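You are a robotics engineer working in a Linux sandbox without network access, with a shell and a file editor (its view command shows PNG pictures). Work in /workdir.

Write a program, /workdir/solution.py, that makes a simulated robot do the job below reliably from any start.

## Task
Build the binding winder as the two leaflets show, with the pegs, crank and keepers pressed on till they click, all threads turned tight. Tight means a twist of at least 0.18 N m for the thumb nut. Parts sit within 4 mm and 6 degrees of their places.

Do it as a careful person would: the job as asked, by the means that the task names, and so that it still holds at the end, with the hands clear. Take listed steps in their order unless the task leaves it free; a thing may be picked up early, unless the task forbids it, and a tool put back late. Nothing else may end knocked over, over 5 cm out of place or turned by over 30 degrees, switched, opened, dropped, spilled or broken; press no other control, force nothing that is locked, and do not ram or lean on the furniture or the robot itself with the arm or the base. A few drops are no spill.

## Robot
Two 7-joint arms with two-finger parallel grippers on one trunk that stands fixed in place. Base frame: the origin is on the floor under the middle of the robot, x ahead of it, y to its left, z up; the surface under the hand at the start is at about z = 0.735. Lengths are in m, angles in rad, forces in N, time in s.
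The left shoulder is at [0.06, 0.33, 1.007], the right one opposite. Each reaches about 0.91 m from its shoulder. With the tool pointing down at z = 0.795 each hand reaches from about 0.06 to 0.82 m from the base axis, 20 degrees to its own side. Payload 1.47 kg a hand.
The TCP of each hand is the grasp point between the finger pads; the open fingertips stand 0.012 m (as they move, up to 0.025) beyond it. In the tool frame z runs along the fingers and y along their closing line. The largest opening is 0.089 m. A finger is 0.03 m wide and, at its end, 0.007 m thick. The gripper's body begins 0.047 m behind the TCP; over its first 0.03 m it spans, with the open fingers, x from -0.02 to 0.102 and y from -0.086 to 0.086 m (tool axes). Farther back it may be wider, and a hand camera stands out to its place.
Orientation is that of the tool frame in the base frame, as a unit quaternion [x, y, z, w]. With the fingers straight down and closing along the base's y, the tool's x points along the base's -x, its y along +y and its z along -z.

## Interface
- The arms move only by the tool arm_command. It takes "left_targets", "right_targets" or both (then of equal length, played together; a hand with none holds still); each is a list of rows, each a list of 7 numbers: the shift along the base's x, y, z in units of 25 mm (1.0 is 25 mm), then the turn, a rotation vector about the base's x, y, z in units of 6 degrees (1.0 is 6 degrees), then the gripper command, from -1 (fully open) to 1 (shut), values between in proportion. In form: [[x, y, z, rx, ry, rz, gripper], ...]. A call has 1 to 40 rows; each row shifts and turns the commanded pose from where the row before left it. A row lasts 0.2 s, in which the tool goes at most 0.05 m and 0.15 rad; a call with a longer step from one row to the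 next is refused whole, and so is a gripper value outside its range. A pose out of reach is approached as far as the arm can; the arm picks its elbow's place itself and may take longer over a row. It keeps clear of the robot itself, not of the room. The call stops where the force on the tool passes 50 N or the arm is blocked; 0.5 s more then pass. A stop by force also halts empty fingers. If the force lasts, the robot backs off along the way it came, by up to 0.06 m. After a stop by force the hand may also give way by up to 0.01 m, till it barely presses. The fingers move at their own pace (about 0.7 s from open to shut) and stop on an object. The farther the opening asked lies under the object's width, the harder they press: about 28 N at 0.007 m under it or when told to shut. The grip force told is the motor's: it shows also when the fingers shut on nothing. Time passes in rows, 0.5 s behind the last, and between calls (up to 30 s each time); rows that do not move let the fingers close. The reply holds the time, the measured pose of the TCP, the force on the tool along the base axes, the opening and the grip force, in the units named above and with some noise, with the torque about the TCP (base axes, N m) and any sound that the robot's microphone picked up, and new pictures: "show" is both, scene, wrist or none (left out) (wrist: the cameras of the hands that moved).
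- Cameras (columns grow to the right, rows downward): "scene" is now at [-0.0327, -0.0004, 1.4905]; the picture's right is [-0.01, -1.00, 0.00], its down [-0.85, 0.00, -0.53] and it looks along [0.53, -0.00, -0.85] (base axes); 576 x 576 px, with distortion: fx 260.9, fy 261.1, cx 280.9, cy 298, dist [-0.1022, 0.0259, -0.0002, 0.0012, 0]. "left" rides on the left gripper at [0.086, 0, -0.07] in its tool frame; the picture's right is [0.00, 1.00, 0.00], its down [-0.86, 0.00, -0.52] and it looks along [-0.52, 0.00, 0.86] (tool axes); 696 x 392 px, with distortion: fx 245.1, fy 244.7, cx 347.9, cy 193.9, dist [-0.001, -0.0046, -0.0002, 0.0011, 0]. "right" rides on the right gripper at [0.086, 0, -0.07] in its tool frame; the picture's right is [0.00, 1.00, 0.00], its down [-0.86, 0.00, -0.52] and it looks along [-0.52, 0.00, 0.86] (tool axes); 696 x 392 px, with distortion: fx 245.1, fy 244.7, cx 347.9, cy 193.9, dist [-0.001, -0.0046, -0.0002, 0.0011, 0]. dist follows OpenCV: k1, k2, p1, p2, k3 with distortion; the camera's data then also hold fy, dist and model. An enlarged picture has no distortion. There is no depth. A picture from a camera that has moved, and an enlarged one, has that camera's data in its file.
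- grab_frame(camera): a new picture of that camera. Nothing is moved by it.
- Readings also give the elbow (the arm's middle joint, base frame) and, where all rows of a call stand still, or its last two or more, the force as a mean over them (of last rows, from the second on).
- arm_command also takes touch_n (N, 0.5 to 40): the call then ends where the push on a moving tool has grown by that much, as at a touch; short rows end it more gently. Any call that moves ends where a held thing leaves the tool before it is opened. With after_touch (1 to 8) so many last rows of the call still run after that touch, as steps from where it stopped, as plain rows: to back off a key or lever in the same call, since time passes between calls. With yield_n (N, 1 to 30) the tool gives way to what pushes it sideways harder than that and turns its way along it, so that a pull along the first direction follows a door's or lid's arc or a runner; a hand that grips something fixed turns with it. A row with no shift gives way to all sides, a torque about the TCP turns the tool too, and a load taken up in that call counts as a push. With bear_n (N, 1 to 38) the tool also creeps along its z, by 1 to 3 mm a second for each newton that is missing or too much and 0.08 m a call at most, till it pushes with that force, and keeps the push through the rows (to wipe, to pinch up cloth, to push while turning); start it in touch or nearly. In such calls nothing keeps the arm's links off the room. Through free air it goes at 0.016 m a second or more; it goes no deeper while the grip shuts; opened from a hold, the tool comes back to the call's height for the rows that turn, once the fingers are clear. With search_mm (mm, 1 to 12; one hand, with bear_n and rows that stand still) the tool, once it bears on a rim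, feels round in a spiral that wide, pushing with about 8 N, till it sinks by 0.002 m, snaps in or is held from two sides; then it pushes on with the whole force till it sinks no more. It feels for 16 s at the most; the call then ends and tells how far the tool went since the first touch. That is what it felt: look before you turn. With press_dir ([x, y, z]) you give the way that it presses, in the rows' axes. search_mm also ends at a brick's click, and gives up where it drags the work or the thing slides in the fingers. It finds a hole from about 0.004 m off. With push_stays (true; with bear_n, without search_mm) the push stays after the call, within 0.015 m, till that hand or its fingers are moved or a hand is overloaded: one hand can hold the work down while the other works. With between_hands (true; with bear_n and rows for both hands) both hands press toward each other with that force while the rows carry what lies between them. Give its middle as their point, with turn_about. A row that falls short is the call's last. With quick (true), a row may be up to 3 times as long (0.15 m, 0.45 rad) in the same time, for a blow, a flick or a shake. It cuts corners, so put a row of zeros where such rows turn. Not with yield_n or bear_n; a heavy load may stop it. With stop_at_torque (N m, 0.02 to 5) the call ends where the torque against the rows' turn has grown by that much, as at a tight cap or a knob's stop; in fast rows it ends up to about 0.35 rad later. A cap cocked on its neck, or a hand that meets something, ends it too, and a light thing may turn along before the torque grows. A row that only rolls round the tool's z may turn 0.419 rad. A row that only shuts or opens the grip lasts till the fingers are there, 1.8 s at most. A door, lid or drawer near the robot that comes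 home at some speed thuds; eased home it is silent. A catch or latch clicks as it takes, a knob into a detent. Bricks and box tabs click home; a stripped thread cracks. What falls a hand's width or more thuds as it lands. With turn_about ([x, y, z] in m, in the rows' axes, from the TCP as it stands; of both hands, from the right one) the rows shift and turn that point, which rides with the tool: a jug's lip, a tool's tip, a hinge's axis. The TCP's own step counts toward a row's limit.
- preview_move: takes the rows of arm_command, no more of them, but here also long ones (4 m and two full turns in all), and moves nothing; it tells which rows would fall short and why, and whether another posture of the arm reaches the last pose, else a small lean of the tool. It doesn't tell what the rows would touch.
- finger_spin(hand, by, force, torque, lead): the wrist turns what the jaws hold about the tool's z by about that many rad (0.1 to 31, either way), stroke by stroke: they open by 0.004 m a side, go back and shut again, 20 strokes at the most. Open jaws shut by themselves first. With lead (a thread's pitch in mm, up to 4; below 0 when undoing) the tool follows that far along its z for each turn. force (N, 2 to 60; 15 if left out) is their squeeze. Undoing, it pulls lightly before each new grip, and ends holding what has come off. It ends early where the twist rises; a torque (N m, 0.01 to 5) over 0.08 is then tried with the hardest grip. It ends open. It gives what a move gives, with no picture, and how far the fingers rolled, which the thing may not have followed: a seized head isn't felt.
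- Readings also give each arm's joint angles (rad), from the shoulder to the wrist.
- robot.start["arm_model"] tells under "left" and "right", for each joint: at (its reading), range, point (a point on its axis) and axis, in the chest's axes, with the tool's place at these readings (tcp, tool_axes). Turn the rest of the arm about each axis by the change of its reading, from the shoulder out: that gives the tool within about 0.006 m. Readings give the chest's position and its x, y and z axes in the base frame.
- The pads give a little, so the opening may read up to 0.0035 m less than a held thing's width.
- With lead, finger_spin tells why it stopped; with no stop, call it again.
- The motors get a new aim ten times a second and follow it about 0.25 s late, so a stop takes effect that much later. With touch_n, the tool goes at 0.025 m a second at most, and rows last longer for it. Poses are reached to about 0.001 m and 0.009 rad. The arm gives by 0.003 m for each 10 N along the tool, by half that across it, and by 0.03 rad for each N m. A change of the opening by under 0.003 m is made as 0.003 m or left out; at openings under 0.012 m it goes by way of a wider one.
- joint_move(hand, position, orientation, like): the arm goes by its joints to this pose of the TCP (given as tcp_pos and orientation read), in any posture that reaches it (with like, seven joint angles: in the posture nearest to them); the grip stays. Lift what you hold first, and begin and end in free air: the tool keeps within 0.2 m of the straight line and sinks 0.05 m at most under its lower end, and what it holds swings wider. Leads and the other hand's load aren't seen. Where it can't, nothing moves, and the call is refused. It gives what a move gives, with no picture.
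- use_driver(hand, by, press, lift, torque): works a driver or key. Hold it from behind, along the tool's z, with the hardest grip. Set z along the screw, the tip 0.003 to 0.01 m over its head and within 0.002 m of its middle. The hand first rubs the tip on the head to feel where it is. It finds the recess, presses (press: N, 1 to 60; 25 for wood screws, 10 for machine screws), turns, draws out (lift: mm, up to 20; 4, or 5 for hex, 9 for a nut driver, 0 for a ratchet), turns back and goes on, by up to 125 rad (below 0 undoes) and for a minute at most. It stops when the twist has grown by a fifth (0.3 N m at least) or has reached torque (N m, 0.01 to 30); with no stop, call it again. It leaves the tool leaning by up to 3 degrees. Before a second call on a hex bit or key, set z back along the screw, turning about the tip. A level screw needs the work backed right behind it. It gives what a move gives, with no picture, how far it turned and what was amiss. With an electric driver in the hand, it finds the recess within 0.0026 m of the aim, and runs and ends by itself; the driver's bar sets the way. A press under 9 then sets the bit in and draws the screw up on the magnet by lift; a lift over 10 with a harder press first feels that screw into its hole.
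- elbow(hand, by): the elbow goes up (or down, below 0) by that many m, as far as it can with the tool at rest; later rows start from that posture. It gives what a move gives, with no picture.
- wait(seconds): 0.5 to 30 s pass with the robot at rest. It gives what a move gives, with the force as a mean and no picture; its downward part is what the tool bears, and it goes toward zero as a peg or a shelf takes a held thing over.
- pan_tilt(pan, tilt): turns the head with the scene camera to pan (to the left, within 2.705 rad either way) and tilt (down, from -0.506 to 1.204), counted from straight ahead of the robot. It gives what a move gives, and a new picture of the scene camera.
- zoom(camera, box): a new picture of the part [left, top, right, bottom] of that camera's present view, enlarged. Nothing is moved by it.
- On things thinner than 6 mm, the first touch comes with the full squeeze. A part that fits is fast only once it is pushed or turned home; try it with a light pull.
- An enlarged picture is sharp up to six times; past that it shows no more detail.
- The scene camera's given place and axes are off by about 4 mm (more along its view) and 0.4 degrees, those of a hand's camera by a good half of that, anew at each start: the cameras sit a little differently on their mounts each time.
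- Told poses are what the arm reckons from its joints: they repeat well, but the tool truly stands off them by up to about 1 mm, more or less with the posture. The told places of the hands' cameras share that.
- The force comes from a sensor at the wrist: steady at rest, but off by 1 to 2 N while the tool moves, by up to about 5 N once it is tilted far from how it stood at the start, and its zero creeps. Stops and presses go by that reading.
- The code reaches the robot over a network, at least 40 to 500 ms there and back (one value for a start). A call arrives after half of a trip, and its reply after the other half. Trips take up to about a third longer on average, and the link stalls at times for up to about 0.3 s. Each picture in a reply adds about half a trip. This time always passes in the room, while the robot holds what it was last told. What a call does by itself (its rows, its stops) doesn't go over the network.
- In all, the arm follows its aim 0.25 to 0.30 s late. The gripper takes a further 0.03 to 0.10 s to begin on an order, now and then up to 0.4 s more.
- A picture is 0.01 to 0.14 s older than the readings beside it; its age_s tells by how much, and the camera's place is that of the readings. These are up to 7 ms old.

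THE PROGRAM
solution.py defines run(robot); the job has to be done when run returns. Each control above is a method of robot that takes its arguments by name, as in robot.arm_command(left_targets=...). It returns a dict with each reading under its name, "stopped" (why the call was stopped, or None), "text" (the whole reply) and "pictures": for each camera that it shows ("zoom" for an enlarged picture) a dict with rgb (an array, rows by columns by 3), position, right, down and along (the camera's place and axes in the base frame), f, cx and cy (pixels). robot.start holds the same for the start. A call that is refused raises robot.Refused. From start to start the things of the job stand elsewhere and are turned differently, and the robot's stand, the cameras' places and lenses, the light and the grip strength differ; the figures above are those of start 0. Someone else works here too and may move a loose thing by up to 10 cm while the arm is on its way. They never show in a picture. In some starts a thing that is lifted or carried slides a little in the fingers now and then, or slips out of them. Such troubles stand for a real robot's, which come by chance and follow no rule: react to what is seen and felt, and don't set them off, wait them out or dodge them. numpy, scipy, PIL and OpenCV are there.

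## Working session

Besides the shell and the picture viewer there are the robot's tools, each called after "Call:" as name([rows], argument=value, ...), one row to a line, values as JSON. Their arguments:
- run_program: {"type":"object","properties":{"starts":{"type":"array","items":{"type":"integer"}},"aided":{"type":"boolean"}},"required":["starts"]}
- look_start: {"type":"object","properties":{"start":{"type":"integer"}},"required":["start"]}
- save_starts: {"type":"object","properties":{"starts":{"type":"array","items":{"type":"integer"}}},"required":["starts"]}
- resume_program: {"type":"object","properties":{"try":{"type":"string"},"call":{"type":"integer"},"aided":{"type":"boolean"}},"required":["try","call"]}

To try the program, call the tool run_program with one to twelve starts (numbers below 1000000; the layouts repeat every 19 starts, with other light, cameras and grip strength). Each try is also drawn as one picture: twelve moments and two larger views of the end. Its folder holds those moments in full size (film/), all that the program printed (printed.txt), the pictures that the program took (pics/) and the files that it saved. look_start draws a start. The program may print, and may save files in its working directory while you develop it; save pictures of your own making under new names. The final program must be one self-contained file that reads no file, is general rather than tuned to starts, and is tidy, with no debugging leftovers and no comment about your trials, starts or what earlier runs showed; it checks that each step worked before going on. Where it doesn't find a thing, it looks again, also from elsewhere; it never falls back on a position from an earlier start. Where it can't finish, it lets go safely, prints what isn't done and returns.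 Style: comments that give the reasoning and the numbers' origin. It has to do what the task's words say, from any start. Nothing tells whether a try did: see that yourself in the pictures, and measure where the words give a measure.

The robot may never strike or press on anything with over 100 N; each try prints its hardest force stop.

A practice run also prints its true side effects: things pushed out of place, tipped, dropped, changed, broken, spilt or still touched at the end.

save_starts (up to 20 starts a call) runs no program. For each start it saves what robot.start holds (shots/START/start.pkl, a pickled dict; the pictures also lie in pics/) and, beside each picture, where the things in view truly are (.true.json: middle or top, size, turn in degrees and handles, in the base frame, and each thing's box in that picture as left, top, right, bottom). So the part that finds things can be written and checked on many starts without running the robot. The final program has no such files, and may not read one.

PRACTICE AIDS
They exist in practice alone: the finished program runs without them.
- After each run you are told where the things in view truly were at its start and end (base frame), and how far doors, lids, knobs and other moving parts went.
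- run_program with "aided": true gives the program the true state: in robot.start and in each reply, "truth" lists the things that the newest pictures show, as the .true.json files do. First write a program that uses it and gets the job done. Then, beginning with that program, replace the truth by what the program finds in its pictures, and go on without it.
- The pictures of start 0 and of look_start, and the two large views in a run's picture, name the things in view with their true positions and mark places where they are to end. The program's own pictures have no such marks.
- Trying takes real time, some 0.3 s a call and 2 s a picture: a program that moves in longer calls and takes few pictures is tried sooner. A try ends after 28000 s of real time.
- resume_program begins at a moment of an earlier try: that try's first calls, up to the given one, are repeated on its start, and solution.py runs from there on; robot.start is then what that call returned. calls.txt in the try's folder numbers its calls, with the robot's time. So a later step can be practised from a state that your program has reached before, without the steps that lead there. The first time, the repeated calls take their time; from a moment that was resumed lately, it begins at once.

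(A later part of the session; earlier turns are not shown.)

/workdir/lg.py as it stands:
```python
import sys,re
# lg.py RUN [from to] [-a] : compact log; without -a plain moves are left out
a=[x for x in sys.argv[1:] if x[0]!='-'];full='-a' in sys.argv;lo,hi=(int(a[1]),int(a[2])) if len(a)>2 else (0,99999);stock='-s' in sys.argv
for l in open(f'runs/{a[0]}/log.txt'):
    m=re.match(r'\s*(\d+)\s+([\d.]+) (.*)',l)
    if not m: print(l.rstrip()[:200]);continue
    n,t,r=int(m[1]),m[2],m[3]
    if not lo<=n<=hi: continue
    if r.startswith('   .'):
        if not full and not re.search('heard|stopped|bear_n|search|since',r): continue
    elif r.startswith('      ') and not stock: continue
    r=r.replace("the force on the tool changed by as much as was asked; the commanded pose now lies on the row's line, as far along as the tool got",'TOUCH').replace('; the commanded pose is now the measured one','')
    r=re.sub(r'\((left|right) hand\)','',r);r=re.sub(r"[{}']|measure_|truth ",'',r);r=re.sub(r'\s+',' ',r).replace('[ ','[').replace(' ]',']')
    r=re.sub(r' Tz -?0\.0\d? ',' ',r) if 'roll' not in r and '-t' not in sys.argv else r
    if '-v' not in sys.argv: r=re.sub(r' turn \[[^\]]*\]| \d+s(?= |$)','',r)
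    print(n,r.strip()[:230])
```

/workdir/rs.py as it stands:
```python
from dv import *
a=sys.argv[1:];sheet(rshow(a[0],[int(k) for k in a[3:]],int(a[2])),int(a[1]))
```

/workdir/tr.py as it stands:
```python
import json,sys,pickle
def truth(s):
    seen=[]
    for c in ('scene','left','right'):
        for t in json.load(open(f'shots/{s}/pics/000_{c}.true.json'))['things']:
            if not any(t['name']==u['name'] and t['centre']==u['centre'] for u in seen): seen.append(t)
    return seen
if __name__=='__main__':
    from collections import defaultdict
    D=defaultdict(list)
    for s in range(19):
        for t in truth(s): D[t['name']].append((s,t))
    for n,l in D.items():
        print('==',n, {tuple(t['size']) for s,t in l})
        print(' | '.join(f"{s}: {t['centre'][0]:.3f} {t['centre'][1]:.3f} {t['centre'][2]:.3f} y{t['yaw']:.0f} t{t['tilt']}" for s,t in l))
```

```bash
cd /workdir && sed -n 150,400p src/g_arm.py
```

```text
        self.solids, self.margins = solids, margins
        self.corners = np.vstack([s.corners for s in solids])
        self.corner_margins = np.repeat(margins, [len(s.corners) for s in solids])
        self.low, self.high = self.corners.min(0) - max(margins), self.corners.max(0) + max(margins)
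        self.normals = np.vstack([s.normals for s in solids])
        self.offsets = np.concatenate([s.offsets + m for s, m in zip(solids, margins)])
        self.starts = np.cumsum([0] + [len(s.offsets) for s in solids[:-1]])

    def gaps(self, points):
        return np.maximum.reduceat(self.normals @ points.T - self.offsets[:, None], self.starts).min(0)

    def gap(self, points, limit):
        """The least distance to any of the points, up to the limit."""
        points = points[((points > self.low - limit) & (points < self.high + limit)).all(1)]
        return min(limit, self.gaps(points).min()) if len(points) else limit


def bracket(outline, half_width, side=1):
    return Solid([(x, side * y, z) for x in (-half_width, half_width) for y, z in outline])


GRIPPER_BODY = [
    Solid([(a * x, b * y, z) for a in (-1, 1) for b in (-1, 1)
           for x, y, z in ((20, 32, -47), (24, 51, -75), (37.5, 51, -110), (37.5, 45, -150))]),
    lathe([(39, -150), (53, -158), (53, -172), (39, -182)], sides=8),
    cuboid((-58, -30), (-22, 22), (-120, -82)),
    Solid([(x, y, z) for y in (-14, 14) for x, z in ((75, -78), (96, -66), (110, -87), (88, -101), (30, -132), (30, -115))])]


@functools.lru_cache(maxsize=None)
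def gripper_mm(width):
    half, tip = width / 2, fingertip(width * MM) / MM
    knuckle = np.interp(width, (0, 30, 89), (53, 66, 86)), np.interp(width, (0, 30, 89), (-36, -44, -68))
    solids, margins = [], []
    for side in (-1, 1):
        solids += [bracket([(half, tip), (half + 6.8, tip), (half + 6.8, tip - 40), (half, tip - 40)], 15.5, side),
                   bracket([(half + 3, tip - 7), (half + 7, tip - 7), (half + 13, tip - 11), (half + 13, tip - 42),
                            (half + 3, tip - 42)], 9, side),
                   bracket([(half + 4, tip - 41), (half + 17, tip - 39), (half + 32, tip - 55), knuckle, (45, -95),
                            (15, -75)], 11, side)]
        margins += [0, 0, 1.5 * MM]
    return Hull(solids + GRIPPER_BODY, margins + [3 * MM] * len(GRIPPER_BODY))


def gripper(width):
    """The gripper at this opening, in the tool's frame."""
    return gripper_mm(int(np.clip(round(width / MM), 0, 88)))


LIMBS = 4


def arm_pieces(hand, q, width, tool):
    """An arm's limbs and then its gripper as (solid, pose), for telling what they hide in a picture."""
    rays = np.array([unit(d) for d in itertools.product((-1, 0, 1), repeat=3) if any(d)])
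    balls = [middle + rays * 1.15 * radius for middle, radius in zip(arm_balls(hand, q), BALL_RADII)]
    shoulder = SHOULDER[hand] + np.vstack([rays * 0.12, rays * 0.08 - 0.3 * UP])
    limbs = [shoulder] + [np.vstack(balls[a:b]) for a, b in ((0, 4), (3, 8), (7, 10))]
    return [(Solid(limb / MM), np.eye(4)) for limb in limbs] + [(solid, tool) for solid in gripper(width).solids]


# ---------------------------------------------------------------------------------------------
# Clearances
# ---------------------------------------------------------------------------------------------

# The table ends this far from the board's middle.  Behind its ends are a wall (right) and another table's things (left).
TABLE_END = 0.625


class Room:
    """What one hand has to keep clear of: the things (but for those left out), the furniture and the other arm.

    The margins shrink with care, from 1 down to 0.  Tool poses from which the work has gone wrong are shunned.
    """

    def __init__(self, world, left_out, other_arm, extra=(), care=1.0, shunned=()):
        self.care, self.shunned = care, shunned
        placed = [(thing.shape, thing.T) for thing in world.things if thing not in left_out] + list(extra)
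        self.clouds = [carry(T, shape.skin) for shape, T in placed]
        # Large flat pieces are tested against the gripper's corners too, which could slip between skin points.
        large = [(SHAPES["board"].solids[0], world.board)] + [
            (shape.solids[0], T) for shape, T in placed if len(shape.solids) == 1 and shape.radius > 0.1]
        self.large = [(solid, inverse(T)) for solid, T in large]
        self.leaflets = [(solid, inverse(T)) for solid, T in world.leaflets]
        self.across = inverse(world.board)[0]
        hand, q, width = other_arm
        self.balls = np.vstack([COLUMNS, TRUNK, np.c_[arm_balls(hand, q), BALL_RADII]])
        edges = np.vstack([solid.edges for solid in gripper(width).solids])
        self.clouds.append(carry(tool_at(hand, q), along_edges(edges, 6 * MM)[0]))
        self.coarse = np.vstack([cloud[::12] for cloud in self.clouds])
        self.centres = np.array([(cloud.min(0) + cloud.max(0)) / 2 for cloud in self.clouds])
        self.sizes = np.array([np.linalg.norm(cloud - c, axis=1).max() for cloud, c in zip(self.clouds, self.centres)])

    def furniture_gap(self, points):
        """Distances to the leaflets (with up to 8 mm for how well they are known), the wall and the next table's things."""
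        sideways = points @ self.across[:3] + self.across[3]
        gaps = [TABLE_END - sideways, np.maximum(TABLE_END + 0.035 + sideways, points[..., 2] - 1.02)]
        return np.min(gaps + [solid.gap(carry(back, points)) - (12 * self.care - 4) * MM for solid, back in self.leaflets], 0)

    def floor_gap(self, hull, T):
        corners = carry(T, hull.corners)
        gaps = np.min([corners[:, 2] - TABLE_Z] + [solid.gap(carry(back, corners)) for solid, back in self.large], 0)
        return (gaps - hull.corner_margins).min()

    def things_gap(self, hull, T, limit):
        """The hull's distance from everything but the floor, up to the limit."""
        back = inverse(T)
        gap = min(limit, (self.furniture_gap(carry(T, hull.corners)) - hull.corner_margins).min(),
                  (hull.gaps(carry(back, self.balls[:, :3])) - self.balls[:, 3]).min())
        for k in np.nonzero(hull.gaps(carry(back, self.centres)) < self.sizes + limit)[0]:
            gap = min(gap, hull.gap(carry(back, self.clouds[k]), limit))
        return gap

    def way_gap(self, way):
        """The least gap over (hull, pose) pairs, up to 10 mm; 0 if it is too small to go by."""
        (hull, T), least, limit = way[0], (0.3 + 1.7 * self.care) * MM, 10 * MM
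        if hull.gap(carry(inverse(T), self.coarse), least) < least:
            return 0
        for hull, T in way:
            limit = self.things_gap(hull, T, limit)
            if limit < least:
                return 0
        return limit

    def arm_gap(self, hand, q):
        """The least distance of the arm's links from anything; q may hold many postures."""
        balls = arm_balls(hand, q)
        to_room = np.minimum(self.furniture_gap(balls), balls[..., 2] - BOARD_Z) - BALL_RADII
        to_robot = np.linalg.norm(balls[..., None, :] - self.balls[:, :3], axis=-1) - self.balls[:, 3] - BALL_RADII[:, None]
        # The shoulder stays where it is, and up to the elbow the arm stands on its column.
        to_robot[..., :5, :len(COLUMNS)] = 1
        gap = np.minimum(to_room, to_robot.min(-1))[..., 1:].min(-1)
        # Folded up, the arm brings its wrist and gripper close to its own upper arm.
        hand_end = np.concatenate([balls[..., 7:, :], 3 * balls[..., 9:, :] - 2 * balls[..., 8:9, :]], -2)
        gap = np.minimum(gap, np.linalg.norm(hand_end[..., None, :] - balls[..., None, :4, :], axis=-1).min((-1, -2)) - 0.135)
        if np.ndim(q) == 1:
            distances = np.linalg.norm(self.coarse - balls[4:, None], axis=-1).min(1)
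            gap = min(gap, (distances - BALL_RADII[4:]).min())
        return gap

    def hides(self, T, point):
        """Whether something stands between the camera of a tool at T and the point."""
        line = carry(T, CAMERA_MOUNT[:3, 3]) - point
        along = np.clip((self.coarse - point) @ line / (line @ line), 0.03 / norm(line), 1)
        return np.linalg.norm(self.coarse - point - along[:, None] * line, axis=1).min() < 9 * MM

    def posture(self, hand, path, near=None):
        """The best posture for the first tool pose from which the arm can rise and can follow the others, and its cost."""
        Q = postures(hand, path[0])
        Q = Q[self.arm_gap(hand, Q) > 0.01] if len(Q) else Q
        if not len(Q):
            return None
        costs = strain(hand, Q) + (0 if near is None else 0.05 * ((Q - near) ** 2).sum(1))
        ill_fated = sum(name == hand and is_close(T, path[0], 0.08, 40 * DEG) for name, T in self.shunned)
        for _ in range(4):
            k = costs.argmin()
            if costs[k] > 6:
                break
            q, worst = Q[k], 0
            for T in [shifted(path[0], 0.08 * self.care * UP), *path]:
                q = follow(hand, Q[k] if T is path[0] else q, T)
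                if q is None or self.arm_gap(hand, q) < 0.004:
                    break
                worst = max(worst, strain(hand, q))
            else:
                return Q[k], (costs[k] + worst) / 2 + 1.7 * ill_fated
            costs = np.where(np.abs(Q - Q[k]).max(1) < 0.35, np.inf, costs)
        return None

    def stance(self, hand, candidates, width, stand_off):
        """Of (cost, tool pose) pairs, the best that the empty hand gets to along its fingers: (cost, pose, first posture)."""
        hull, best = gripper(width), None
        for cost, T in sorted(candidates, key=lambda c: c[0]):
            if best and cost > best[0]:
                break
            way = [shifted(T, -T[:3, 2] * stand_off * share) for share in (0, 0.3, 0.6, 1)]
            gap = self.floor_gap(hull, T) > MM and self.way_gap([(hull, P) for P in way])
            posture = gap and self.posture(hand, [way[-1], T])
            if posture and (best is None or cost + 4 * MM / gap + 0.6 * posture[1] < best[0]):
                best = cost + 4 * MM / gap + 0.6 * posture[1], T, posture[0]
        return best


# ---------------------------------------------------------------------------------------------
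# Routes through free air.  joint_move turns all joints evenly from one posture to the next.
# ---------------------------------------------------------------------------------------------

def between(a, b):
    return a + np.linspace(0, 1, 3 + int(np.abs(b - a).sum() / 0.07))[:, None] * (b - a)


def short_legs(hand, a, b):
    """Stops on the way from a to b, so that no leg bows out or sinks by as much as joint_move forbids."""
    tcp = links(hand, between(a, b))[3]
    bow = np.linalg.norm(tcp - np.linspace(tcp[0], tcp[-1], len(tcp)), axis=1).max()
    if bow < 0.13 and tcp[:, 2].min() > min(tcp[0, 2], tcp[-1, 2]) - 0.03 and np.abs(b - a).max() < 2.9:
        return [b]
    return short_legs(hand, a, (a + b) / 2) + short_legs(hand, (a + b) / 2, b)


def find_route(room, hand, start, goal, hull, chance, detour=False):
    """Postures that lead from start to goal, the hull 25 mm clear of all once it is away from the ends; or None."""
    def gap(q):
        T = tool_at(hand, q)
        return min(room.floor_gap(hull, T), room.things_gap(hull, T, 0.03), room.arm_gap(hand, q) + 0.012)

    def corners(q):
        return carry(tool_at(hand, q), hull.corners[::6])

    ends = [(corners(q), gap(q) - 1.5 * MM) for q in (start, goal)]

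    def wanted(q):
        return min(0.025, *(least + 0.15 * np.linalg.norm(corners(q) - end, axis=1).max() for end, least in ends))

    @functools.lru_cache(maxsize=None)
    def clear(a, b):
        steps = between(np.array(a), np.array(b))
        return all(gap(q) > wanted(q) for first in (2, 0, 1, 3) for q in steps[first::4])

    def is_open(stops):
        return all(clear(tuple(a), tuple(b)) for a, b in zip(stops, stops[1:]))

    def ways_out(q):
        T = tool_at(hand, q)
        inward = unit((SHOULDER[hand] - T[:3, 3]) * (1, 1, 0))
        shifts = (0.07 * UP, 0.16 * UP, 0.1 * UP + 0.08 * inward, 0.06 * UP - 0.08 * T[:3, 2], -0.06 * T[:3, 2])
        return [[q]] + [[q, out] for out in (follow(hand, q, shifted(T, shift)) for shift in shifts) if out is not None]

    def routes():
        """The plain routes first, and then those from two trees of ways that grow toward each other by chance."""
        trees = [[way for way in ways_out(q) if is_open(way)] for q in (start, goal)]
        for via in [] if detour else [[], [(start + goal) / 4 + PARKED[hand] / 2], [PARKED[hand]]]:
            for out, back in sorted(itertools.product(*trees), key=lambda ways: len(ways[0]) + len(ways[1])):
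                yield out + via + back[::-1]
        for _ in range(400):
            q = start + (goal - start) * chance.random()
            q = np.clip(q + (PARKED[hand] - q) * chance.random() ** 2 + chance.normal(0, 0.3, 7), JOINT_LOW + 0.2, JOINT_HIGH - 0.2)
            if gap(q) < 0.03:
                continue
            nearest = [sorted(tree, key=lambda way: norm(way[-1] - q) + 0.3 * len(way))[:4] for tree in trees]
            out, back = (next((way + [q] for way in ways if is_open([way[-1], q])), None) for ways in nearest)
            if out and back:
                yield out + back[-2::-1]
            elif out or back:
                trees[out is None].append(out or back)

    stops = next(filter(is_open, routes()), None)
    return stops and [stop for a, b in zip(stops, stops[1:]) for stop in short_legs(hand, a, b)]
```

```bash
cd /workdir && python3 rs.py 022_start44 3 520 77 80 && cat src/d_edges.py
```

```text
# ---------------------------------------------------------------------------------------------
# Measuring: a model's edges are laid onto the edges in the pictures
# ---------------------------------------------------------------------------------------------

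def visible_edges(view, shape, T, others=()):
    """The model's edge points that the view shows: places, pixels, normals in the picture and outward directions."""
    eye = view.T[:3, 3]
    local_eye = carry(inverse(T), eye)
    one, two = (((shape.points - local_eye) * side).sum(1) < 0 for side in shape.sides)
    index = np.nonzero((one != two) | (shape.sharp & one))[0]
    places = carry(T, shape.points[index])
    pixels = view.project(places)
    shown = view.contains(pixels, 4)
    for solid in shape.solids:
        shown &= ~solid.hides(local_eye, shape.points[index], -0.1 * MM)
    middle = carry(T, shape.centre)
    for solid, S in [*others, *view.screens]:
        centre = carry(S, solid.centre)
        if norm(np.cross(centre - eye, unit(middle - eye))) < solid.radius + shape.radius:
            back = inverse(S)
            shown &= ~solid.hides(carry(back, eye), carry(back, places), 0.8 * MM)
    run = view.project(places + shape.tangents[index] @ T[:3, :3].T * MM) - pixels
    normals = run[:, ::-1] * (1, -1) / np.maximum(np.linalg.norm(run, axis=1, keepdims=True), 1e-9)
    return places[shown], pixels[shown], normals[shown], shape.outward[index[shown]] @ T[:3, :3].T


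def contrast_across(view, level, pixels, normals, steps):
    """How fast the colour changes along each normal, at these steps from its pixel."""
    steps = np.r_[steps[0] - 1, steps, steps[-1] + 1]
    line = pixels[:, None] / 2 ** level + normals[:, None] * steps[:, None]
    beside = (normals[:, ::-1] * (1.5, -1.5))[:, None]
    profile = sum(cv2.remap(view.level(level), (line + k * beside).astype(np.float32), None, cv2.INTER_LINEAR,
                            borderMode=cv2.BORDER_REPLICATE) for k in (-1, 0, 1)) / 3
    return np.linalg.norm(profile[:, 2:] - profile[:, :-2], axis=2)


def edgeness(contrast):
    """0 for grain and soft shadows, near 1 for a clear edge (a change of 12 % over two pixels gives 0.5)."""
    return contrast ** 2 / (contrast ** 2 + 0.12 ** 2)


def edge_terms(view, shape, T, reach, others=()):
    """How far each edge point lies from the picture's edge (m), how that changes with pose and girth, and its weight."""
    places, pixels, normals, outward = visible_edges(view, shape, T, others)
    if len(places) < 8:
        return np.zeros(0), np.zeros((0, 7)), np.zeros(0)
    middle = carry(T, shape.centre)
    span = max(reach / view.pixel_size(middle), 1.2)
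    level = int(np.clip(np.log2(span / 2), 0, 3))
    span /= 2 ** level
    steps = np.arange(-int(2 * span) - 2, int(2 * span) + 3, dtype=float)
    contrast = contrast_across(view, level, pixels, normals, steps)
    before, here, after = contrast[:, :-2], contrast[:, 1:-1], contrast[:, 2:]
    peaks = (here >= before) & (here > after)
    offsets = steps[1:-1] + np.where(peaks, 0.5 * (after - before) / np.maximum(2 * here - before - after, 1e-6), 0)
    merit = peaks * edgeness(here) * np.exp(-0.5 * (offsets / span) ** 2)
    best = np.arange(len(places)), merit.argmax(1)
    local = (places - view.T[:3, 3]) @ view.T[:3, :3]
    across = np.c_[normals, -(normals * local[:, :2]).sum(1) / local[:, 2]] @ view.T[:3, :3].T
    slopes = np.c_[across, np.cross(places - middle, across), (across * outward).sum(1)]
    return offsets[best] * 2 ** level * local[:, 2] / view.f, slopes, merit[best]


def edge_information(view, shape, T, reach, others=()):
    """Normal equations of one view, and for each of the model's edge points how clearly it found an edge."""
    misses, slopes, weights = edge_terms(view, shape, T, reach, others)
    if not len(misses):
        return np.zeros((6, 6)), np.zeros(6), weights
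    # Neighbouring points err alike, so a view counts as 40 independent ones at the most.
    noise = max(0.3 * reach, 0.6 * view.pixel_size(carry(T, shape.centre)), 0.2 * MM)
    weighted = slopes.T * weights * min(1, 40 / len(misses)) / noise ** 2
    matrix, pull = weighted @ slopes, weighted @ misses
    # Blur and rounded edges make a part look some 0.2 mm thinner or thicker, which must not pass for distance.
    girth = matrix[:6, 6] / (matrix[6, 6] + 1 / (0.2 * MM) ** 2)
    return matrix[:6, :6] - np.outer(girth, matrix[6, :6]), pull[:6] - girth * pull[6], weights


def share_found(weights):
    """The share of the edge points in all views that found an edge; fewer than 30 points prove little."""
    return float(sum(w.sum() for w in weights) / max(30, sum(map(len, weights))))


def nudged(T, step, about):
    return shifted(turned(T, rot(step[3:]), about), step[:3])


def near_pose(shape, expected, shift, turn, axes=np.eye(3), pivot=None):
    """What is known beforehand: the pose, to within these shifts of a pivot and turns along the given axes."""
    frame = np.kron(np.eye(2), axes)
    matrix = frame @ np.diag(1 / np.r_[np.ones(3) * shift, np.ones(3) * turn] ** 2) @ frame.T
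    pivot = shape.centre if pivot is None else pivot

    def knowledge(T):
        back = np.r_[carry(expected, pivot) - carry(T, pivot), rotvec(expected[:3, :3] @ T[:3, :3].T)]
        lever = np.eye(6)
        lever[:3, 3:] = np.cross(np.eye(3), T[:3, :3] @ (pivot - shape.centre)).T
        return lever.T @ matrix @ lever, lever.T @ matrix @ back
    return knowledge


def slide_onto_edges(view, shape, T, reach, others=(), normal=UP):
    """Shift the model within a plane to where most of its edges meet edges of the picture."""
    _, pixels, normals, _ = visible_edges(view, shape, T, others)
    if len(pixels) < 8:
        return T
    middle = carry(T, shape.centre)
    span = reach / view.pixel_size(middle)
    level = int(np.clip(np.log2(span / 8), 0, 3))
    n = int(span / 2 ** level) + 1
    edges = edgeness(contrast_across(view, level, pixels, normals, np.arange(-n - 1, n + 2, dtype=float)))
    shifts = np.array([s for s in itertools.product(range(-n, n + 1), repeat=2) if np.hypot(*s) <= n])
    columns = np.round(shifts @ normals.T).astype(int) + n + 1
    merit = edges[np.arange(len(pixels)), columns].mean(1) * (1 - 0.15 * (shifts ** 2).sum(1) / n ** 2)
    pixel = view.project(middle) + shifts[merit.argmax()] * 2 ** level
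    ray = view.T[:3, :3] @ np.r_[(pixel - view.centre) / view.f, 1]
    if abs(unit(ray) @ normal) < 0.4:
        normal = ray
    return shifted(T, view.T[:3, 3] + ray * ((middle - view.T[:3, 3]) @ normal) / (ray @ normal) - middle)


def fit(views, shape, T, knowledge, reach=2.5 * MM, others=()):
    """The pose that suits the views and the knowledge best, and the share of its edges that were found."""
    finest = max(0.35 * MM, min(view.pixel_size(carry(T, shape.centre)) for view in views))
    for stage in [*np.geomspace(max(reach, finest), finest, 9), finest, finest, finest]:
        terms = [edge_information(view, shape, T, stage, others) for view in views]
        matrix, pull = knowledge(T)
        step = np.linalg.solve(matrix + sum(t[0] for t in terms), pull + sum(t[1] for t in terms))
        T = nudged(T, step, carry(T, shape.centre))
    return T, share_found([t[2] for t in terms])


def best_fit(fits):
    return max(fits, key=lambda fitted: fitted[1])


def calibrate(views, things, shift, turn, first=np.zeros(3)):
    """The error of a camera's mount, from things given as (shape, pose, knowledge) that its views show.

    Returns the correction in the camera's axes, the things' poses and the share of edges that were found.
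    """
    error, poses, size = np.r_[first, 0, 0, 0], [T for _, T, _ in things], 6 + 6 * len(things)
    finest = max(0.35 * MM, views[0].pixel_size(poses[0][:3, 3]))
    for stage in [*np.geomspace(2 * shift, finest, 12), finest, finest]:
        matrix, pull, found = np.zeros((size, size)), np.zeros(size), []
        matrix[:6, :6] = np.diag(1 / np.repeat([shift, turn], 3) ** 2)
        pull[:6] = -matrix[:6, :6] @ error
        for k, ((shape, _, knowledge), T) in enumerate(zip(things, poses)):
            own = np.eye(6, size, 6 + 6 * k)
            terms = [(own, *knowledge(T))]
            for view in views:
                view.T = view.told @ pose(rot(error[3:]), error[:3])
                # To the picture, a move of the camera is the opposite move of the thing.
                R, lever = view.T[:3, :3], carry(T, shape.centre) - view.T[:3, 3]
                both = own.copy()
                both[:, :6] = -np.block([[R, np.cross(R.T, lever).T], [np.zeros((3, 3)), R]])
                *equations, weights = edge_information(view, shape, T, stage)
                terms.append((both, *equations))
                found.append(weights)
            matrix += sum(J.T @ m @ J for J, m, _ in terms)
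            pull += sum(J.T @ p for J, _, p in terms)
        step = np.linalg.solve(matrix, pull).reshape(-1, 6)
        error += step[0]
        poses = [nudged(T, s, carry(T, shape.centre)) for (shape, _, _), T, s in zip(things, poses, step[1:])]
    return pose(rot(error[3:]), error[:3]), poses, share_found(found)
```

View /workdir/v/a.png

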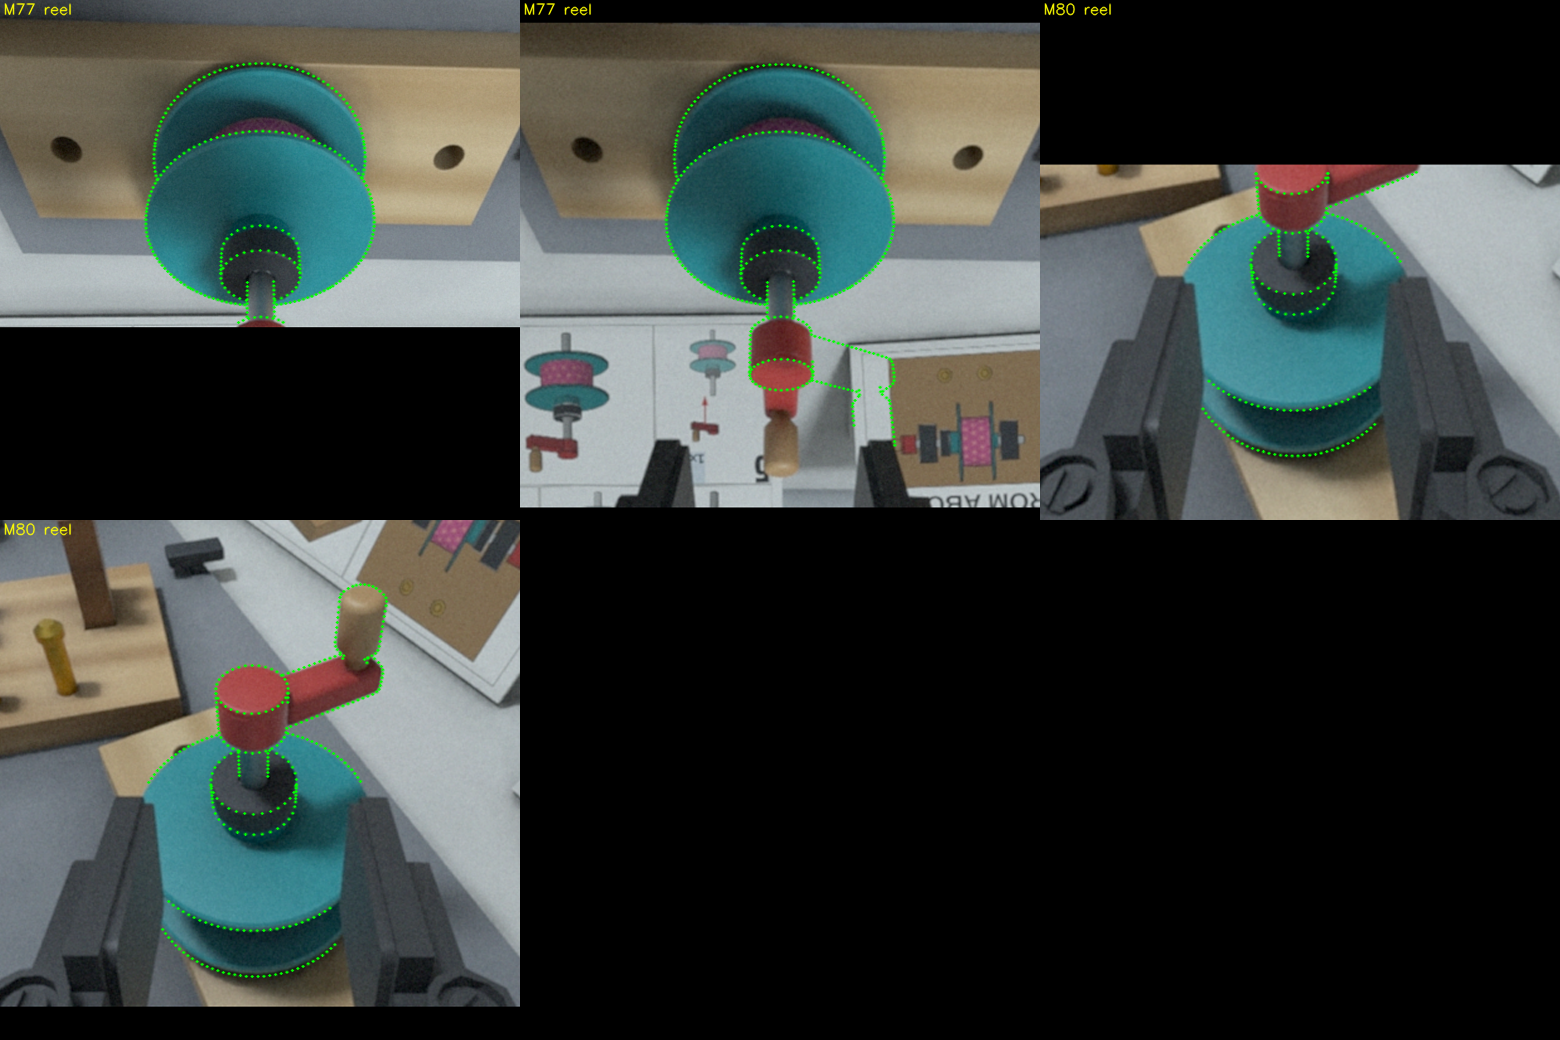

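```bash
cd /workdir && cat ed.py && cat tp.py && cat dv.py | head -80
```

```text
import glob
def _p(p): return glob.glob('/workdir/src/'+p+'*')[0]
def sub(p,*pairs):
    p=_p(p);s=open(p).read()
    for a,b in zip(pairs[::2],pairs[1::2]):
        assert s.count(a)==1,(p,s.count(a),a[:80])
        s=s.replace(a,b)
    open(p,'w').write(s)
def between(p,a,b,new):
    """replace from the start of a up to (not including) b"""
    p=_p(p);s=open(p).read();assert s.count(a)==1,(s.count(a),a);i=s.index(a);j=s.index(b,i+1) if b else len(s);open(p,'w').write(s[:i]+new+s[j:])
from dv import *
# offline dry run of the planner, routes included:  tp.py [-v] layouts
verbose='-v' in sys.argv
sel=[int(a) for a in sys.argv[1:] if a.isdigit()] or LAYOUTS
class R:
    class Refused(Exception): pass
for l in sel:
    R.start=pickle.load(open(f'shots/{l}/start.pkl','rb'));b=Builder(R);W=b.world=world_of(l);b.all_found=True;line=[];t00=time.time()
    for h in HANDS: b.rig.readings[h+'_joint angles']=PARKED[h]
    base,block=W.all('base')[0],W.all('block')[0]
    def routed(h,a,c,hull,*out): return '' if find_route(b.room(b.hands[h],*out),h,a,c,hull,b.rig.chance) else '!R'
    def go(things,seat):
        legs=[]
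        for k in range(4):
            t0=time.time()
            try: thing,take,leave=b.plan(things,seat)
            except Setback: legs.append('FAIL');thing=things[0];break
            h=take.hand;bare=gripper(take.width);held=thing.shape.moved(inverse(take.grip))[0];up=follow(h,take.q,take.path[2])
            r=routed(h,PARKED[h],take.q,gripper(.06))+routed(h,take.q if up is None else up,leave.q,Hull(bare.solids+held,bare.margins+[0]*len(held)),thing)
            legs.append(f"{h[0]}{take.cost+leave.cost:.1f}"+r+('' if take.care==1 else f'c{take.care}')+(f"[{time.time()-t0:.0f}s]" if time.time()-t0>15 else ""))
            if verbose: print(thing.kind,describe(take),'->',describe(leave),'seat' if leave.seat else 'stop',f'{time.time()-t0:.1f}s')
            if leave.seat: break
            thing.put(leave.part);things=[thing]
        thing.put(shifted(leave.part,-seat.axis*leave.short) if 'FAIL' not in legs and leave.seat else seat.T,seat=seat)
        line.append(thing.kind[:2]+':'+'>'.join(legs));return thing
    def loose(k): return [t for t in W.all(k) if t.carrier is None]
    def press(t):
        try: b.pressing_stance(carry(t.T,UP*PRESSED[t.kind]*MM)+7*MM*UP)
        except Setback: line.append('NOPRESS')
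    go(loose('axle'),Seat('axle',block,at_mm(0,0,4),22))
    for kind,drop in(('roll',12),('disc',6)): b.merge(go(loose(kind),b.axle_seat(kind,SEATS[kind],drop)))
    nut=go(loose('nut'),b.axle_seat('nut',THREAD_START,3))
    try: line.append('screw:'+b.nut_stances(b.axle,nut)[0].name[0])
    except Setback: line.append('NOSCREW')
    b.merge(nut);t=go(loose('crank'),b.axle_seat('crank',SEATS['crank'],6));press(t);b.merge(t)
    for x in(-22,22): press(go(loose('peg'),b.base_seat('peg',at_mm(x,-52,6),16,6)))
    for x in(-45,45): go(loose('upright'),b.base_seat('upright',at_mm(x,25,6),16,3))
    go(W.all("reel"),b.base_seat('reel',pose(np.c_[-UP,EY,EX],np.array([-60,25,82])*MM),32))
    for u in W.all('upright'): press(go(loose('keeper'),Seat('keeper',u,at_mm(0,0,83),9,2)))
    print(l,*line,f'{time.time()-t00:.0f}s',flush=True)
import sys,pickle,time,numpy as np,cv2
from lib import *
from tr import truth
np.set_printoptions(precision=2,suppress=True,linewidth=160)
NAME={'winder base':'base','forked upright':'upright','reel axle':'axle','binding roll':'roll','reel disc':'disc','fork keeper':'keeper','guide peg':'peg','thumb nut':'nut','red crank':'crank','winder project board':'board','spindle rest block':'block','leaflet':'leaflet','reel leaflet':'reel leaflet'}
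def view_of(camera,p): return View(camera,p['rgb'],camera_pose(p),p['f'],(p['cx'],p['cy']))
def shots(run): return pickle.load(open(f'runs/{run}/shots.pkl','rb'))
def overlay(view,items,size=420,pad=1.15,gain=1.0,crop=True):
    """items: (shape,T,others) ; crop round the first"""
    if crop:
        px=view.project(carry(items[0][1],items[0][0].corners));c=(px.min(0)+px.max(0))/2;r=(px.max(0)-px.min(0)).max()/2*pad+4
        k=size/(2*r);o=c-r;wh=(size,size)
    else: k=size/view.rgb.shape[1];o=np.zeros(2);wh=(size,int(view.rgb.shape[0]*k))
    im=cv2.warpAffine(view.rgb,np.c_[np.eye(2)*k,-o*k],wh,flags=cv2.INTER_CUBIC)
    im=(255*(im/255.)**(1/gain)).astype(np.uint8)
    for it in items:
        for p in visible_edges(view,*it)[1]:
            cv2.circle(im,tuple(int(x) for x in np.round((p-o)*k*16)),14,(0,255,0),-1,cv2.LINE_AA,4)
    return im
def label(im,t): cv2.putText(im,str(t),(3,14),0,0.5,(255,255,0),1,cv2.LINE_AA);return im
def sheet(ims,cols,out='v/a.png'):
    h=max(i.shape[0] for i in ims);w=max(i.shape[1] for i in ims);rows=-(-len(ims)//cols);o=np.zeros((rows*h,cols*w,3),np.uint8)
    for k,i in enumerate(ims): o[k//cols*h:k//cols*h+i.shape[0],k%cols*w:k%cols*w+i.shape[1]]=i
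    cv2.imwrite(out,o[...,::-1])
def tool_of(read,h): return pose(Rotation.from_quat(read[h+'_orientation']).as_matrix(),read[h+'_tcp_pos'])
MOUNT=pose(np.c_[[0,1,0],unit([-0.8566,0,-0.516]),unit([-0.516,0,0.8566])],[0.0856,0,-0.0701])
def wview(x,C=np.eye(4)):
    v=view_of(x['cam'],x['pic']);v.told=tool_of(x['read'],x['cam'])@MOUNT;v.T=v.told@C;return v
SURV=[('011',0),('011',1),('011',6),('011',7)]+[('012',s) for s in(21,23,24,27,28,29,30,31,33,34,35,37)]
def mosaic(r,s): return stitch([view_of('scene',x['pic']) for x in shots(f'{r}_start{s}') if x['tag']=='tile'])
def rect(v,O,ex,ey,w,h,res):
    g=np.stack(np.meshgrid(np.arange(int(w/res)),np.arange(int(h/res))),-1)*res
    return cv2.remap(v.rgb,v.project(O+g[...,:1]*ex+g[...,1:]*ey).astype(np.float32),None,cv2.INTER_LINEAR)
def world_of(l):
    D={**pickle.load(open('worlds0.pkl','rb')),**pickle.load(open('worlds1.pkl','rb'))}
    B,L,TH=D[l];W=World(B,L);W.things=[Thing(k,T) for k,T in TH];return W
LAYOUTS=[0,1,2,4,5,6,7,8,9,10,11,12,14,15,16,18]
def describe(r):
    T=r.path[1];return f"{r.hand[0]} w{r.width*1000:.0f} tilt{angle_between(T[:3,2],-UP)/DEG:.0f} az{np.arctan2(T[1,2],T[0,2])/DEG:.0f} c{r.cost:.1f}"+(f" short{r.short*1000:.0f}" if r.short else "")+(" narrow" if r.opening-r.width<.01 else "")
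import glob,json
def recs(run): return pickle.load(open(f'runs/{run}/rec.pkl','rb'))
def rviews(run,rec):
    Z=sorted(glob.glob(f'runs/{run}/pics/*_zoom.png'),key=lambda p:int(p.split('/')[-1].split('_')[0]));out=[]
    for p in rec['views']:
        rgb=cv2.imread(Z[p['call']-1])[...,::-1].copy() if p['call'] else cv2.imdecode(p['png'],1)
        v=View(p['camera'],rgb,p['T'],p['f'],p['centre']);v.screens=[(Solid(c/MM),T) for c,T in p['screens']];out.append(v)
    return out
def rworld(rec):
    w=rec['world'];W=World(w['board'],[(Solid(c/MM),T) for c,T in w['leaflets']]);W.things=[Thing(k,T) for k,T,_ in w['things']];return W
def rshow(run,ks,size=300,gain=1.3,pad=1.3):
    R=recs(run);ims=[]
    for k in ks:
        r=R[k];W=rworld(r);oth=() if r['name']=='measure_load' else W.pieces(W.things[r['index']])
        for v in rviews(run,r):
            sh=SHAPES[r['kind']];px=v.project(carry(r['after'],sh.centre))
            if v.contains(px,-100): ims.append(label(overlay(v,[(sh,r['after'],oth)],size,pad,gain),f"M{k} {r['kind']}"))
    return ims
import types,zlib
def ck(run,k):
    """the Builder as it was before step k"""
    import lib
    M=sys.modules['ckmod']=types.ModuleType('ckmod')
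    for c in ('Builder','Rig','Hand','World','Thing','Seat','Solid'): setattr(M,c,getattr(lib,c))
    return pickle.loads(zlib.decompress(pickle.load(open(f'runs/{run}/ck{k}.pkl','rb'))[1]))
```

```bash
cd /workdir && n=$(grep -n "STEP 12" runs/022_start39/log.txt | cut -d: -f1); awk -v n=$n 'NR>=n' runs/022_start39/log.txt | head -1; python3 lg.py 022_start39 | awk '/STEP 12/{p=1} p' | head -70 | cut -c1-200
```

```text
 738 1717.4 STEP 12 press the first keeper on real 2996
738 STEP 12 press the first keeper on real 2996
738 PLAN M93 keeper l w44 tilt15 az41 c0.1 short0 open60 care1 -> l w44 tilt16 az-5 c0.5 short0 open60 care1 seat real 3011
738 TAKE keeper
742 M94 refind keeper True share 0.63 moved [-0.7 -0.3 0.1] | off [-0.7 0. -0.] tilt 0.2/0 yaw 39.9/41.0
748 PRINT Trying again: the fingers did not close on the keeper as meant
749 TAKE_STOCK
756 M95 refind base True share 0.69 moved [0.9 0.2 -0.4] | off [-0.2 0.1 0.1] tilt 0.1/0 yaw -2.4/-3.0
756 M96 refind block True share 0.86 moved [0.3 -0.1 -0.7]
756 PLAN M97 keeper l w44 tilt15 az-131 c0.1 short0 open60 care1 -> l w44 tilt15 az-3 c0.5 short0 open60 care1 seat real 3084
756 TAKE keeper
760 M98 refind keeper True share 0.87 moved [0.2 0.3 0.] | off [-0.1 0.7 -0.1] tilt 0.2/0 yaw 48.6/-131.0
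769 INSERT keeper
781 M99 load keeper share 0.91 moved [0.1 -0.4 2.6] | off [-0.7 -0.2 1.5] tilt 0.5/1 yaw 176.8/-3.0
781 M100 flat base share 0.78 moved [-0.6 -0.3 -0.2] | off [-0.8 -0.2 -0.2] tilt 0.3/0 yaw -2.9/-3.0
781 M101 standing upright True share 0.64 moved [0.7 0.3 -0.2] seat off [0. 0.5 -0.3] | off [-1.5 -0.6 -0.9] tilt 0.2/0 yaw -3.3/177.0
787 . a l 15 touch_n: 4 [606. 6.9 876.5] F [0.0, 0.0, -0.3] w 44.1 stopped in row 8 : TOUCH
788 . a l 10 touch_n: 7 [606. 6.9 871.1] F [0.0, 0.5, 0.8] w 44.1 stopped in row 10 : TOUCH
789 . a l 6 touch_n: 7 [605.8 6.8 871.1] F [-0.1, 0.5, 0.9] w 44.1 stopped in row 6 : TOUCH
790 . a l 2 bear_n: 10, search_mm: 4 [606. 6.3 870.6] F [-1.2, 1.6, 8.5] w 44.1 the left tool went since the first touch: [0.0001, -0.0005, -0.0001]
791 . a l 5 touch_n: 4 [605.6 6.4 870.9] F [-0.1, 1.3, 0.1] w 44.1 stopped in row 4 : TOUCH
792 . a l 6 touch_n: 7 [604.8 6.6 870.9] F [0.6, 0.1, 1.5] w 44.1 stopped in row 6 : TOUCH
796 M102 standing keeper True share 0.88 moved [0.1 0. -1.3] seat off [-0.1 -0.5 2.] | off [-0.8 -0.4 0.1] tilt 1.3/0 yaw 177.6/-2.0
796 PRESS keeper
802 M103 flat base share 0.88 moved [0.3 -0.1 0.2] | off [-0.5 -0.3 0.] tilt 0.1/0 yaw -2.9/-3.0
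802 M104 standing upright True share 0.72 moved [-0.3 -0.7 0.5] seat off [0.2 0.3 0.2] | off [-0.3 -0.6 0.1] tilt 1.1/0 yaw -2.7/177.0
802 M105 standing keeper True share 0.89 moved [0.1 1. -1.1] seat off [-0.2 0.2 0.9] | off [-0.7 -1.1 0.1] tilt 0.4/0 yaw 177.9/-2.0
807 . a l 11 touch_n: 3 [616.8 6.4 878.4] F [-0.3, 0.3, 0.8] w 0.0 stopped in row 8 : TOUCH
817 . a l 3 [616.8 6.3 876.8] F [-0.1, 0.6, 30.6] w 0.0 heard: snap
820 M106 standing keeper True share 0.87 moved [0.4 -0.1 -1.8] seat off [0.2 0.2 -0.9] | off [-0.3 -1.2 -0.7] tilt 0.4/0 yaw 177.2/-3.0
820 STEP 13 press the second keeper on real 3307
820 PLAN M107 keeper l w44 tilt15 az41 c0.1 short0 open60 care1 -> l w44 tilt16 az-3 c1.0 short2 open60 care1 seat real 3312
820 TAKE keeper
823 M108 refind keeper True share 0.65 moved [-0.5 0. 0.] | off [-0.8 -0.1 -0.1] tilt 0.2/0 yaw 40.5/41.0
832 INSERT keeper
844 M109 load keeper share 0.93 moved [0.1 -0.2 -0.5] | off [-1.1 0.2 0.1] tilt 2.2/1 yaw -3.0/-3.0
844 M110 flat base share 0.81 moved [-0. 0.8 -0.5] | off [-0.5 0.5 -0.5] tilt 0.2/0 yaw -3.0/-3.0
844 M111 standing upright True share 0.52 moved [0.5 -0. 0.1] seat off [0.2 -0.2 -0.2] | off [-0.3 -0.2 -0.8] tilt 0.3/0 yaw -3.1/178.0
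850 . a l 14 touch_n: 4 [701.4 2.5 872.4] F [0.0, 0.5, 0.0] w 44.1 stopped in row 11 : TOUCH
856 M112 standing keeper True share 0.61 moved [-2.6 0.2 -2.1] seat off [-1.1 -0.4 0.2] | off [-2.2 0.3 -1.6] tilt 1.9/0 yaw -3.8/-3.0
856 PRESS keeper
862 M113 flat base share 0.88 moved [0.2 0.1 0.4] | off [-1.4 0.6 -0.] tilt 0.2/0 yaw -2.9/-3.0
862 M114 standing upright True share 0.63 moved [-0.3 0.6 0.2] seat off [-0.1 0.2 0.] | off [-1.4 0.6 -0.3] tilt 0.3/0 yaw -0.2/177.0
862 M115 standing keeper True share 0.82 moved [0.5 2.1 -1.9] seat off [-0.5 0.7 -1.6] | off [-1.8 3.5 -2.9] tilt 6.4/0 yaw -3.2/-3.0
867 . a l 11 touch_n: 3 [702.8 7.2 879.] F [-0.6, 0.6, 0.9] w 0.0 stopped in row 5 : TOUCH
879 . a l 3 [703.5 7. 878.9] F [-1.6, 0.9, 4.4] w 0.0 stops so far: 1 stopped in row 3 : the arm was blocked
890 . a l 3 [702.9 7.5 878.4] F [-0.5, 0.8, 3.8] w 0.0 stops so far: 2 stopped in row 3 : the arm was blocked
895 M116 standing keeper True share 0.77 moved [3.1 -3. 3.7] seat off [2.3 -0.6 2.1] | off [-0.7 -0.4 0.8] tilt 4.7/0 yaw -2.8/-2.0
895 INSPECT keeper
899 PRINT Trying again: the keeper did not stay in its place
900 TAKE_STOCK
907 M117 refind base True share 0.73 moved [2.4 -0.6 0.1] | off [-1. 0. 0.1] tilt 0.2/0 yaw -2.7/-3.0
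907 M118 refind block True share 0.86 moved [0.2 -0.1 0.]
932 PLAN M119 keeper l w44 tilt64 az-108 c3.4 short0 open60 care0 -> l w44 tilt60 az-90 c0.6 short0 open60 care0 stopover real 3670
932 TAKE keeper
936 M120 refind keeper False share 0.35 moved [0. 0. 0.] | off [10.7 59.9 -87.6] tilt 30.3/0 yaw 87.9/-3.0
940 M121 refind keeper False share 0.58 moved [0. 0. 0.] | off [10.7 59.9 -87.6] tilt 30.3/0 yaw 87.9/-3.0
940 PRINT Trying again: the keeper is not where it was
941 TAKE_STOCK
949 M122 refind base True share 0.74 moved [0.1 -0. -0.] | off [-0.9 0. 0.1] tilt 0.1/0 yaw -2.7/-3.0
949 M123 refind block True share 0.86 moved [-0. -0. -0.]
983 PLAN M124 keeper r w44 tilt30 az87 c1.0 short0 open60 care1 -> r w44 tilt30 az-0 c0.8 short0 open60 care1 seat real 3874
983 TAKE keeper
986 M125 refind keeper False share 0.03 moved [0. 0. 0.] | off [-22.3 -111. -89.] tilt 0.2/0 yaw 86.9/-3.0
990 M126 refind keeper False share 0.56 moved [0. 0. 0.] | off [-22.3 -111. -89.] tilt 0.2/0 yaw 86.9/-3.0
990 PRINT Trying again: the keeper is not where it was
991 TAKE_STOCK
999 M127 refind base True share 0.74 moved [-0.1 0. 0.] | off [-1. 0. 0.1] tilt 0.2/0 yaw -2.7/-3.0
999 M128 refind block True share 0.86 moved [0. -0. -0.]
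1033 PLAN M129 keeper r w44 tilt30 az88 c1.4 short0 open60 care1 -> r w44 tilt30 az-0 c1.0 short0 open60 care1 seat real 4023
1033 TAKE keeper
```

```bash
cd /workdir && python3 lg.py 022_start39 857 900 -a | cut -c1-170; python3 rs.py 022_start39 4 380 94 115 116
```

```text
857 . a l 1 [681.7 3.6 933.6] F [0.1, 0.1, 0.1] w 0.0
858 . j l 0 [693.3 2.2 932.7] F [-0.1, 0.0, 0.1] w 0.0 dq 0.01
859 . a l 1 [693.4 2.6 932.7] F [-0.1, 0.0, 0.1] w 0.0
862 M113 flat base share 0.88 moved [0.2 0.1 0.4] | off [-1.4 0.6 -0.] tilt 0.2/0 yaw -2.9/-3.0
862 M114 standing upright True share 0.63 moved [-0.3 0.6 0.2] seat off [-0.1 0.2 0.] | off [-1.4 0.6 -0.3] tilt 0.3/0 yaw -0.2/177.0
862 M115 standing keeper True share 0.82 moved [0.5 2.1 -1.9] seat off [-0.5 0.7 -1.6] | off [-1.8 3.5 -2.9] tilt 6.4/0 yaw -3.2/-3.0
863 . a l 5 [702.3 6.3 882.2] F [-0.1, 0.3, 0.1] w 0.0
864 . a l 2 [702.3 6.3 882.3] F [-0.1, 0.3, 0.2] w 0.0
865 . a l 2 [702.2 6.5 881.4] F [-0.1, 0.1, 0.2] w 0.0
866 . a l 2 [702.4 6.3 881.9] F [-0.6, 0.1, -0.3] w 0.0
867 . a l 11 touch_n: 3 [702.8 7.2 879.] F [-0.6, 0.6, 0.9] w 0.0 stopped in row 5 : TOUCH
868 . a l 3 [702.7 7.2 878.9] F [-0.9, 0.9, 1.8] w 0.0
869 . a l 3 [702. 7.2 878.8] F [-0.7, 0.7, 5.0] w 0.0
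870 . a l 3 [702. 7.1 878.6] F [-0.9, 0.2, 7.9] w 0.0
871 . a l 3 [702.4 7. 878.6] F [-2.2, 0.8, 12.3] w 0.0
872 . a l 3 [701.7 6.7 878.] F [-2.5, 0.5, 15.8] w 0.0
873 . a l 3 [701.6 6.6 877.7] F [-3.0, 0.2, 18.5] Tz -0.1 w 0.0
874 . a l 3 [702.2 6.8 877.7] F [-3.3, -0.2, 21.4] w 0.0
875 . a l 3 [702. 6.8 877.6] F [-2.9, 0.0, 25.4] w 0.0
876 . a l 3 [702.3 7.1 877.5] F [-3.3, -0.3, 27.9] w 0.0
877 . a l 3 [702.4 7.1 877.3] F [-3.4, -0.5, 31.7] Tz -0.1 w 0.0
878 . a l 3 [702.6 7.2 877.2] F [-3.3, -0.1, 34.8] w 0.0
879 . a l 3 [703.5 7. 878.9] F [-1.6, 0.9, 4.4] w 0.0 stops so far: 1 stopped in row 3 : the arm was blocked
880 . a l 3 [703.2 7.1 878.8] F [-1.4, 0.8, 7.1] w 0.0 stops so far: 1
881 . a l 3 [703.2 6.9 878.6] F [-2.1, 0.7, 10.7] w 0.0 stops so far: 1
882 . a l 3 [703.5 6.9 878.4] F [-3.0, 0.1, 13.5] w 0.0 stops so far: 1
883 . a l 3 [702.1 7. 877.8] F [-3.4, -1.0, 16.2] w 0.0 stops so far: 1
884 . a l 3 [701.2 7.5 877.5] F [-1.9, -1.5, 19.4] w 0.0 stops so far: 1
885 . a l 3 [701.4 7.3 877.3] F [-1.9, -0.6, 22.5] w 0.0 stops so far: 1
886 . a l 3 [701.8 7.1 877.4] F [-2.8, 1.0, 25.8] w 0.0 stops so far: 1
887 . a l 3 [703.4 6.9 877.3] F [-2.5, 1.2, 29.8] Tz -0.12 w 0.0 stops so far: 1
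888 . a l 3 [703.5 7. 877.2] F [-2.5, 0.6, 32.8] w 0.0 stops so far: 1
889 . a l 3 [704.2 7.3 876.9] F [-2.0, -1.3, 36.6] w 0.0 stops so far: 1
890 . a l 3 [702.9 7.5 878.4] F [-0.5, 0.8, 3.8] w 0.0 stops so far: 2 stopped in row 3 : the arm was blocked
891 . a l 3 [702. 7.1 878.2] F [-0.3, 1.0, 6.7] w 0.0 stops so far: 2
892 . a l 3 [701.3 6.8 877.8] F [-0.8, 1.1, 9.7] w 0.0 stops so far: 2
893 . a l 2 [701.2 6.8 878.9] F [-0.4, 0.4, 0.4] w 0.0 stops so far: 2
894 . a l 6 [693.4 7.2 928.1] F [-0.4, 0.2, 0.4] w 0.0 stops so far: 2
895 M116 standing keeper True share 0.77 moved [3.1 -3. 3.7] seat off [2.3 -0.6 2.1] | off [-0.7 -0.4 0.8] tilt 4.7/0 yaw -2.8/-2.0
895 INSPECT keeper
896 . a l 1 [693.4 7.3 927.9] F [-0.3, 0.3, 0.4] w 88.9 stops so far: 2
897 . a r 1 [330.1 -310. 1180.4] F [0.5, 1.2, -0.3] w 88.9 stops so far: 2
898 . a l 1 [693.4 7.4 927.9] F [-0.3, 0.3, 0.4] w 88.9 stops so far: 2
899 . a r 1 [330.1 -310. 1180.4] F [0.3, 1.2, -0.3] w 88.9 stops so far: 2
899 PRINT Trying again: the keeper did not stay in its place
900 . a l 6 [682.2 6.7 986.6] F [-0.7, 0.2, 0.5] w 88.9 stops so far: 2
900 TAKE_STOCK
```

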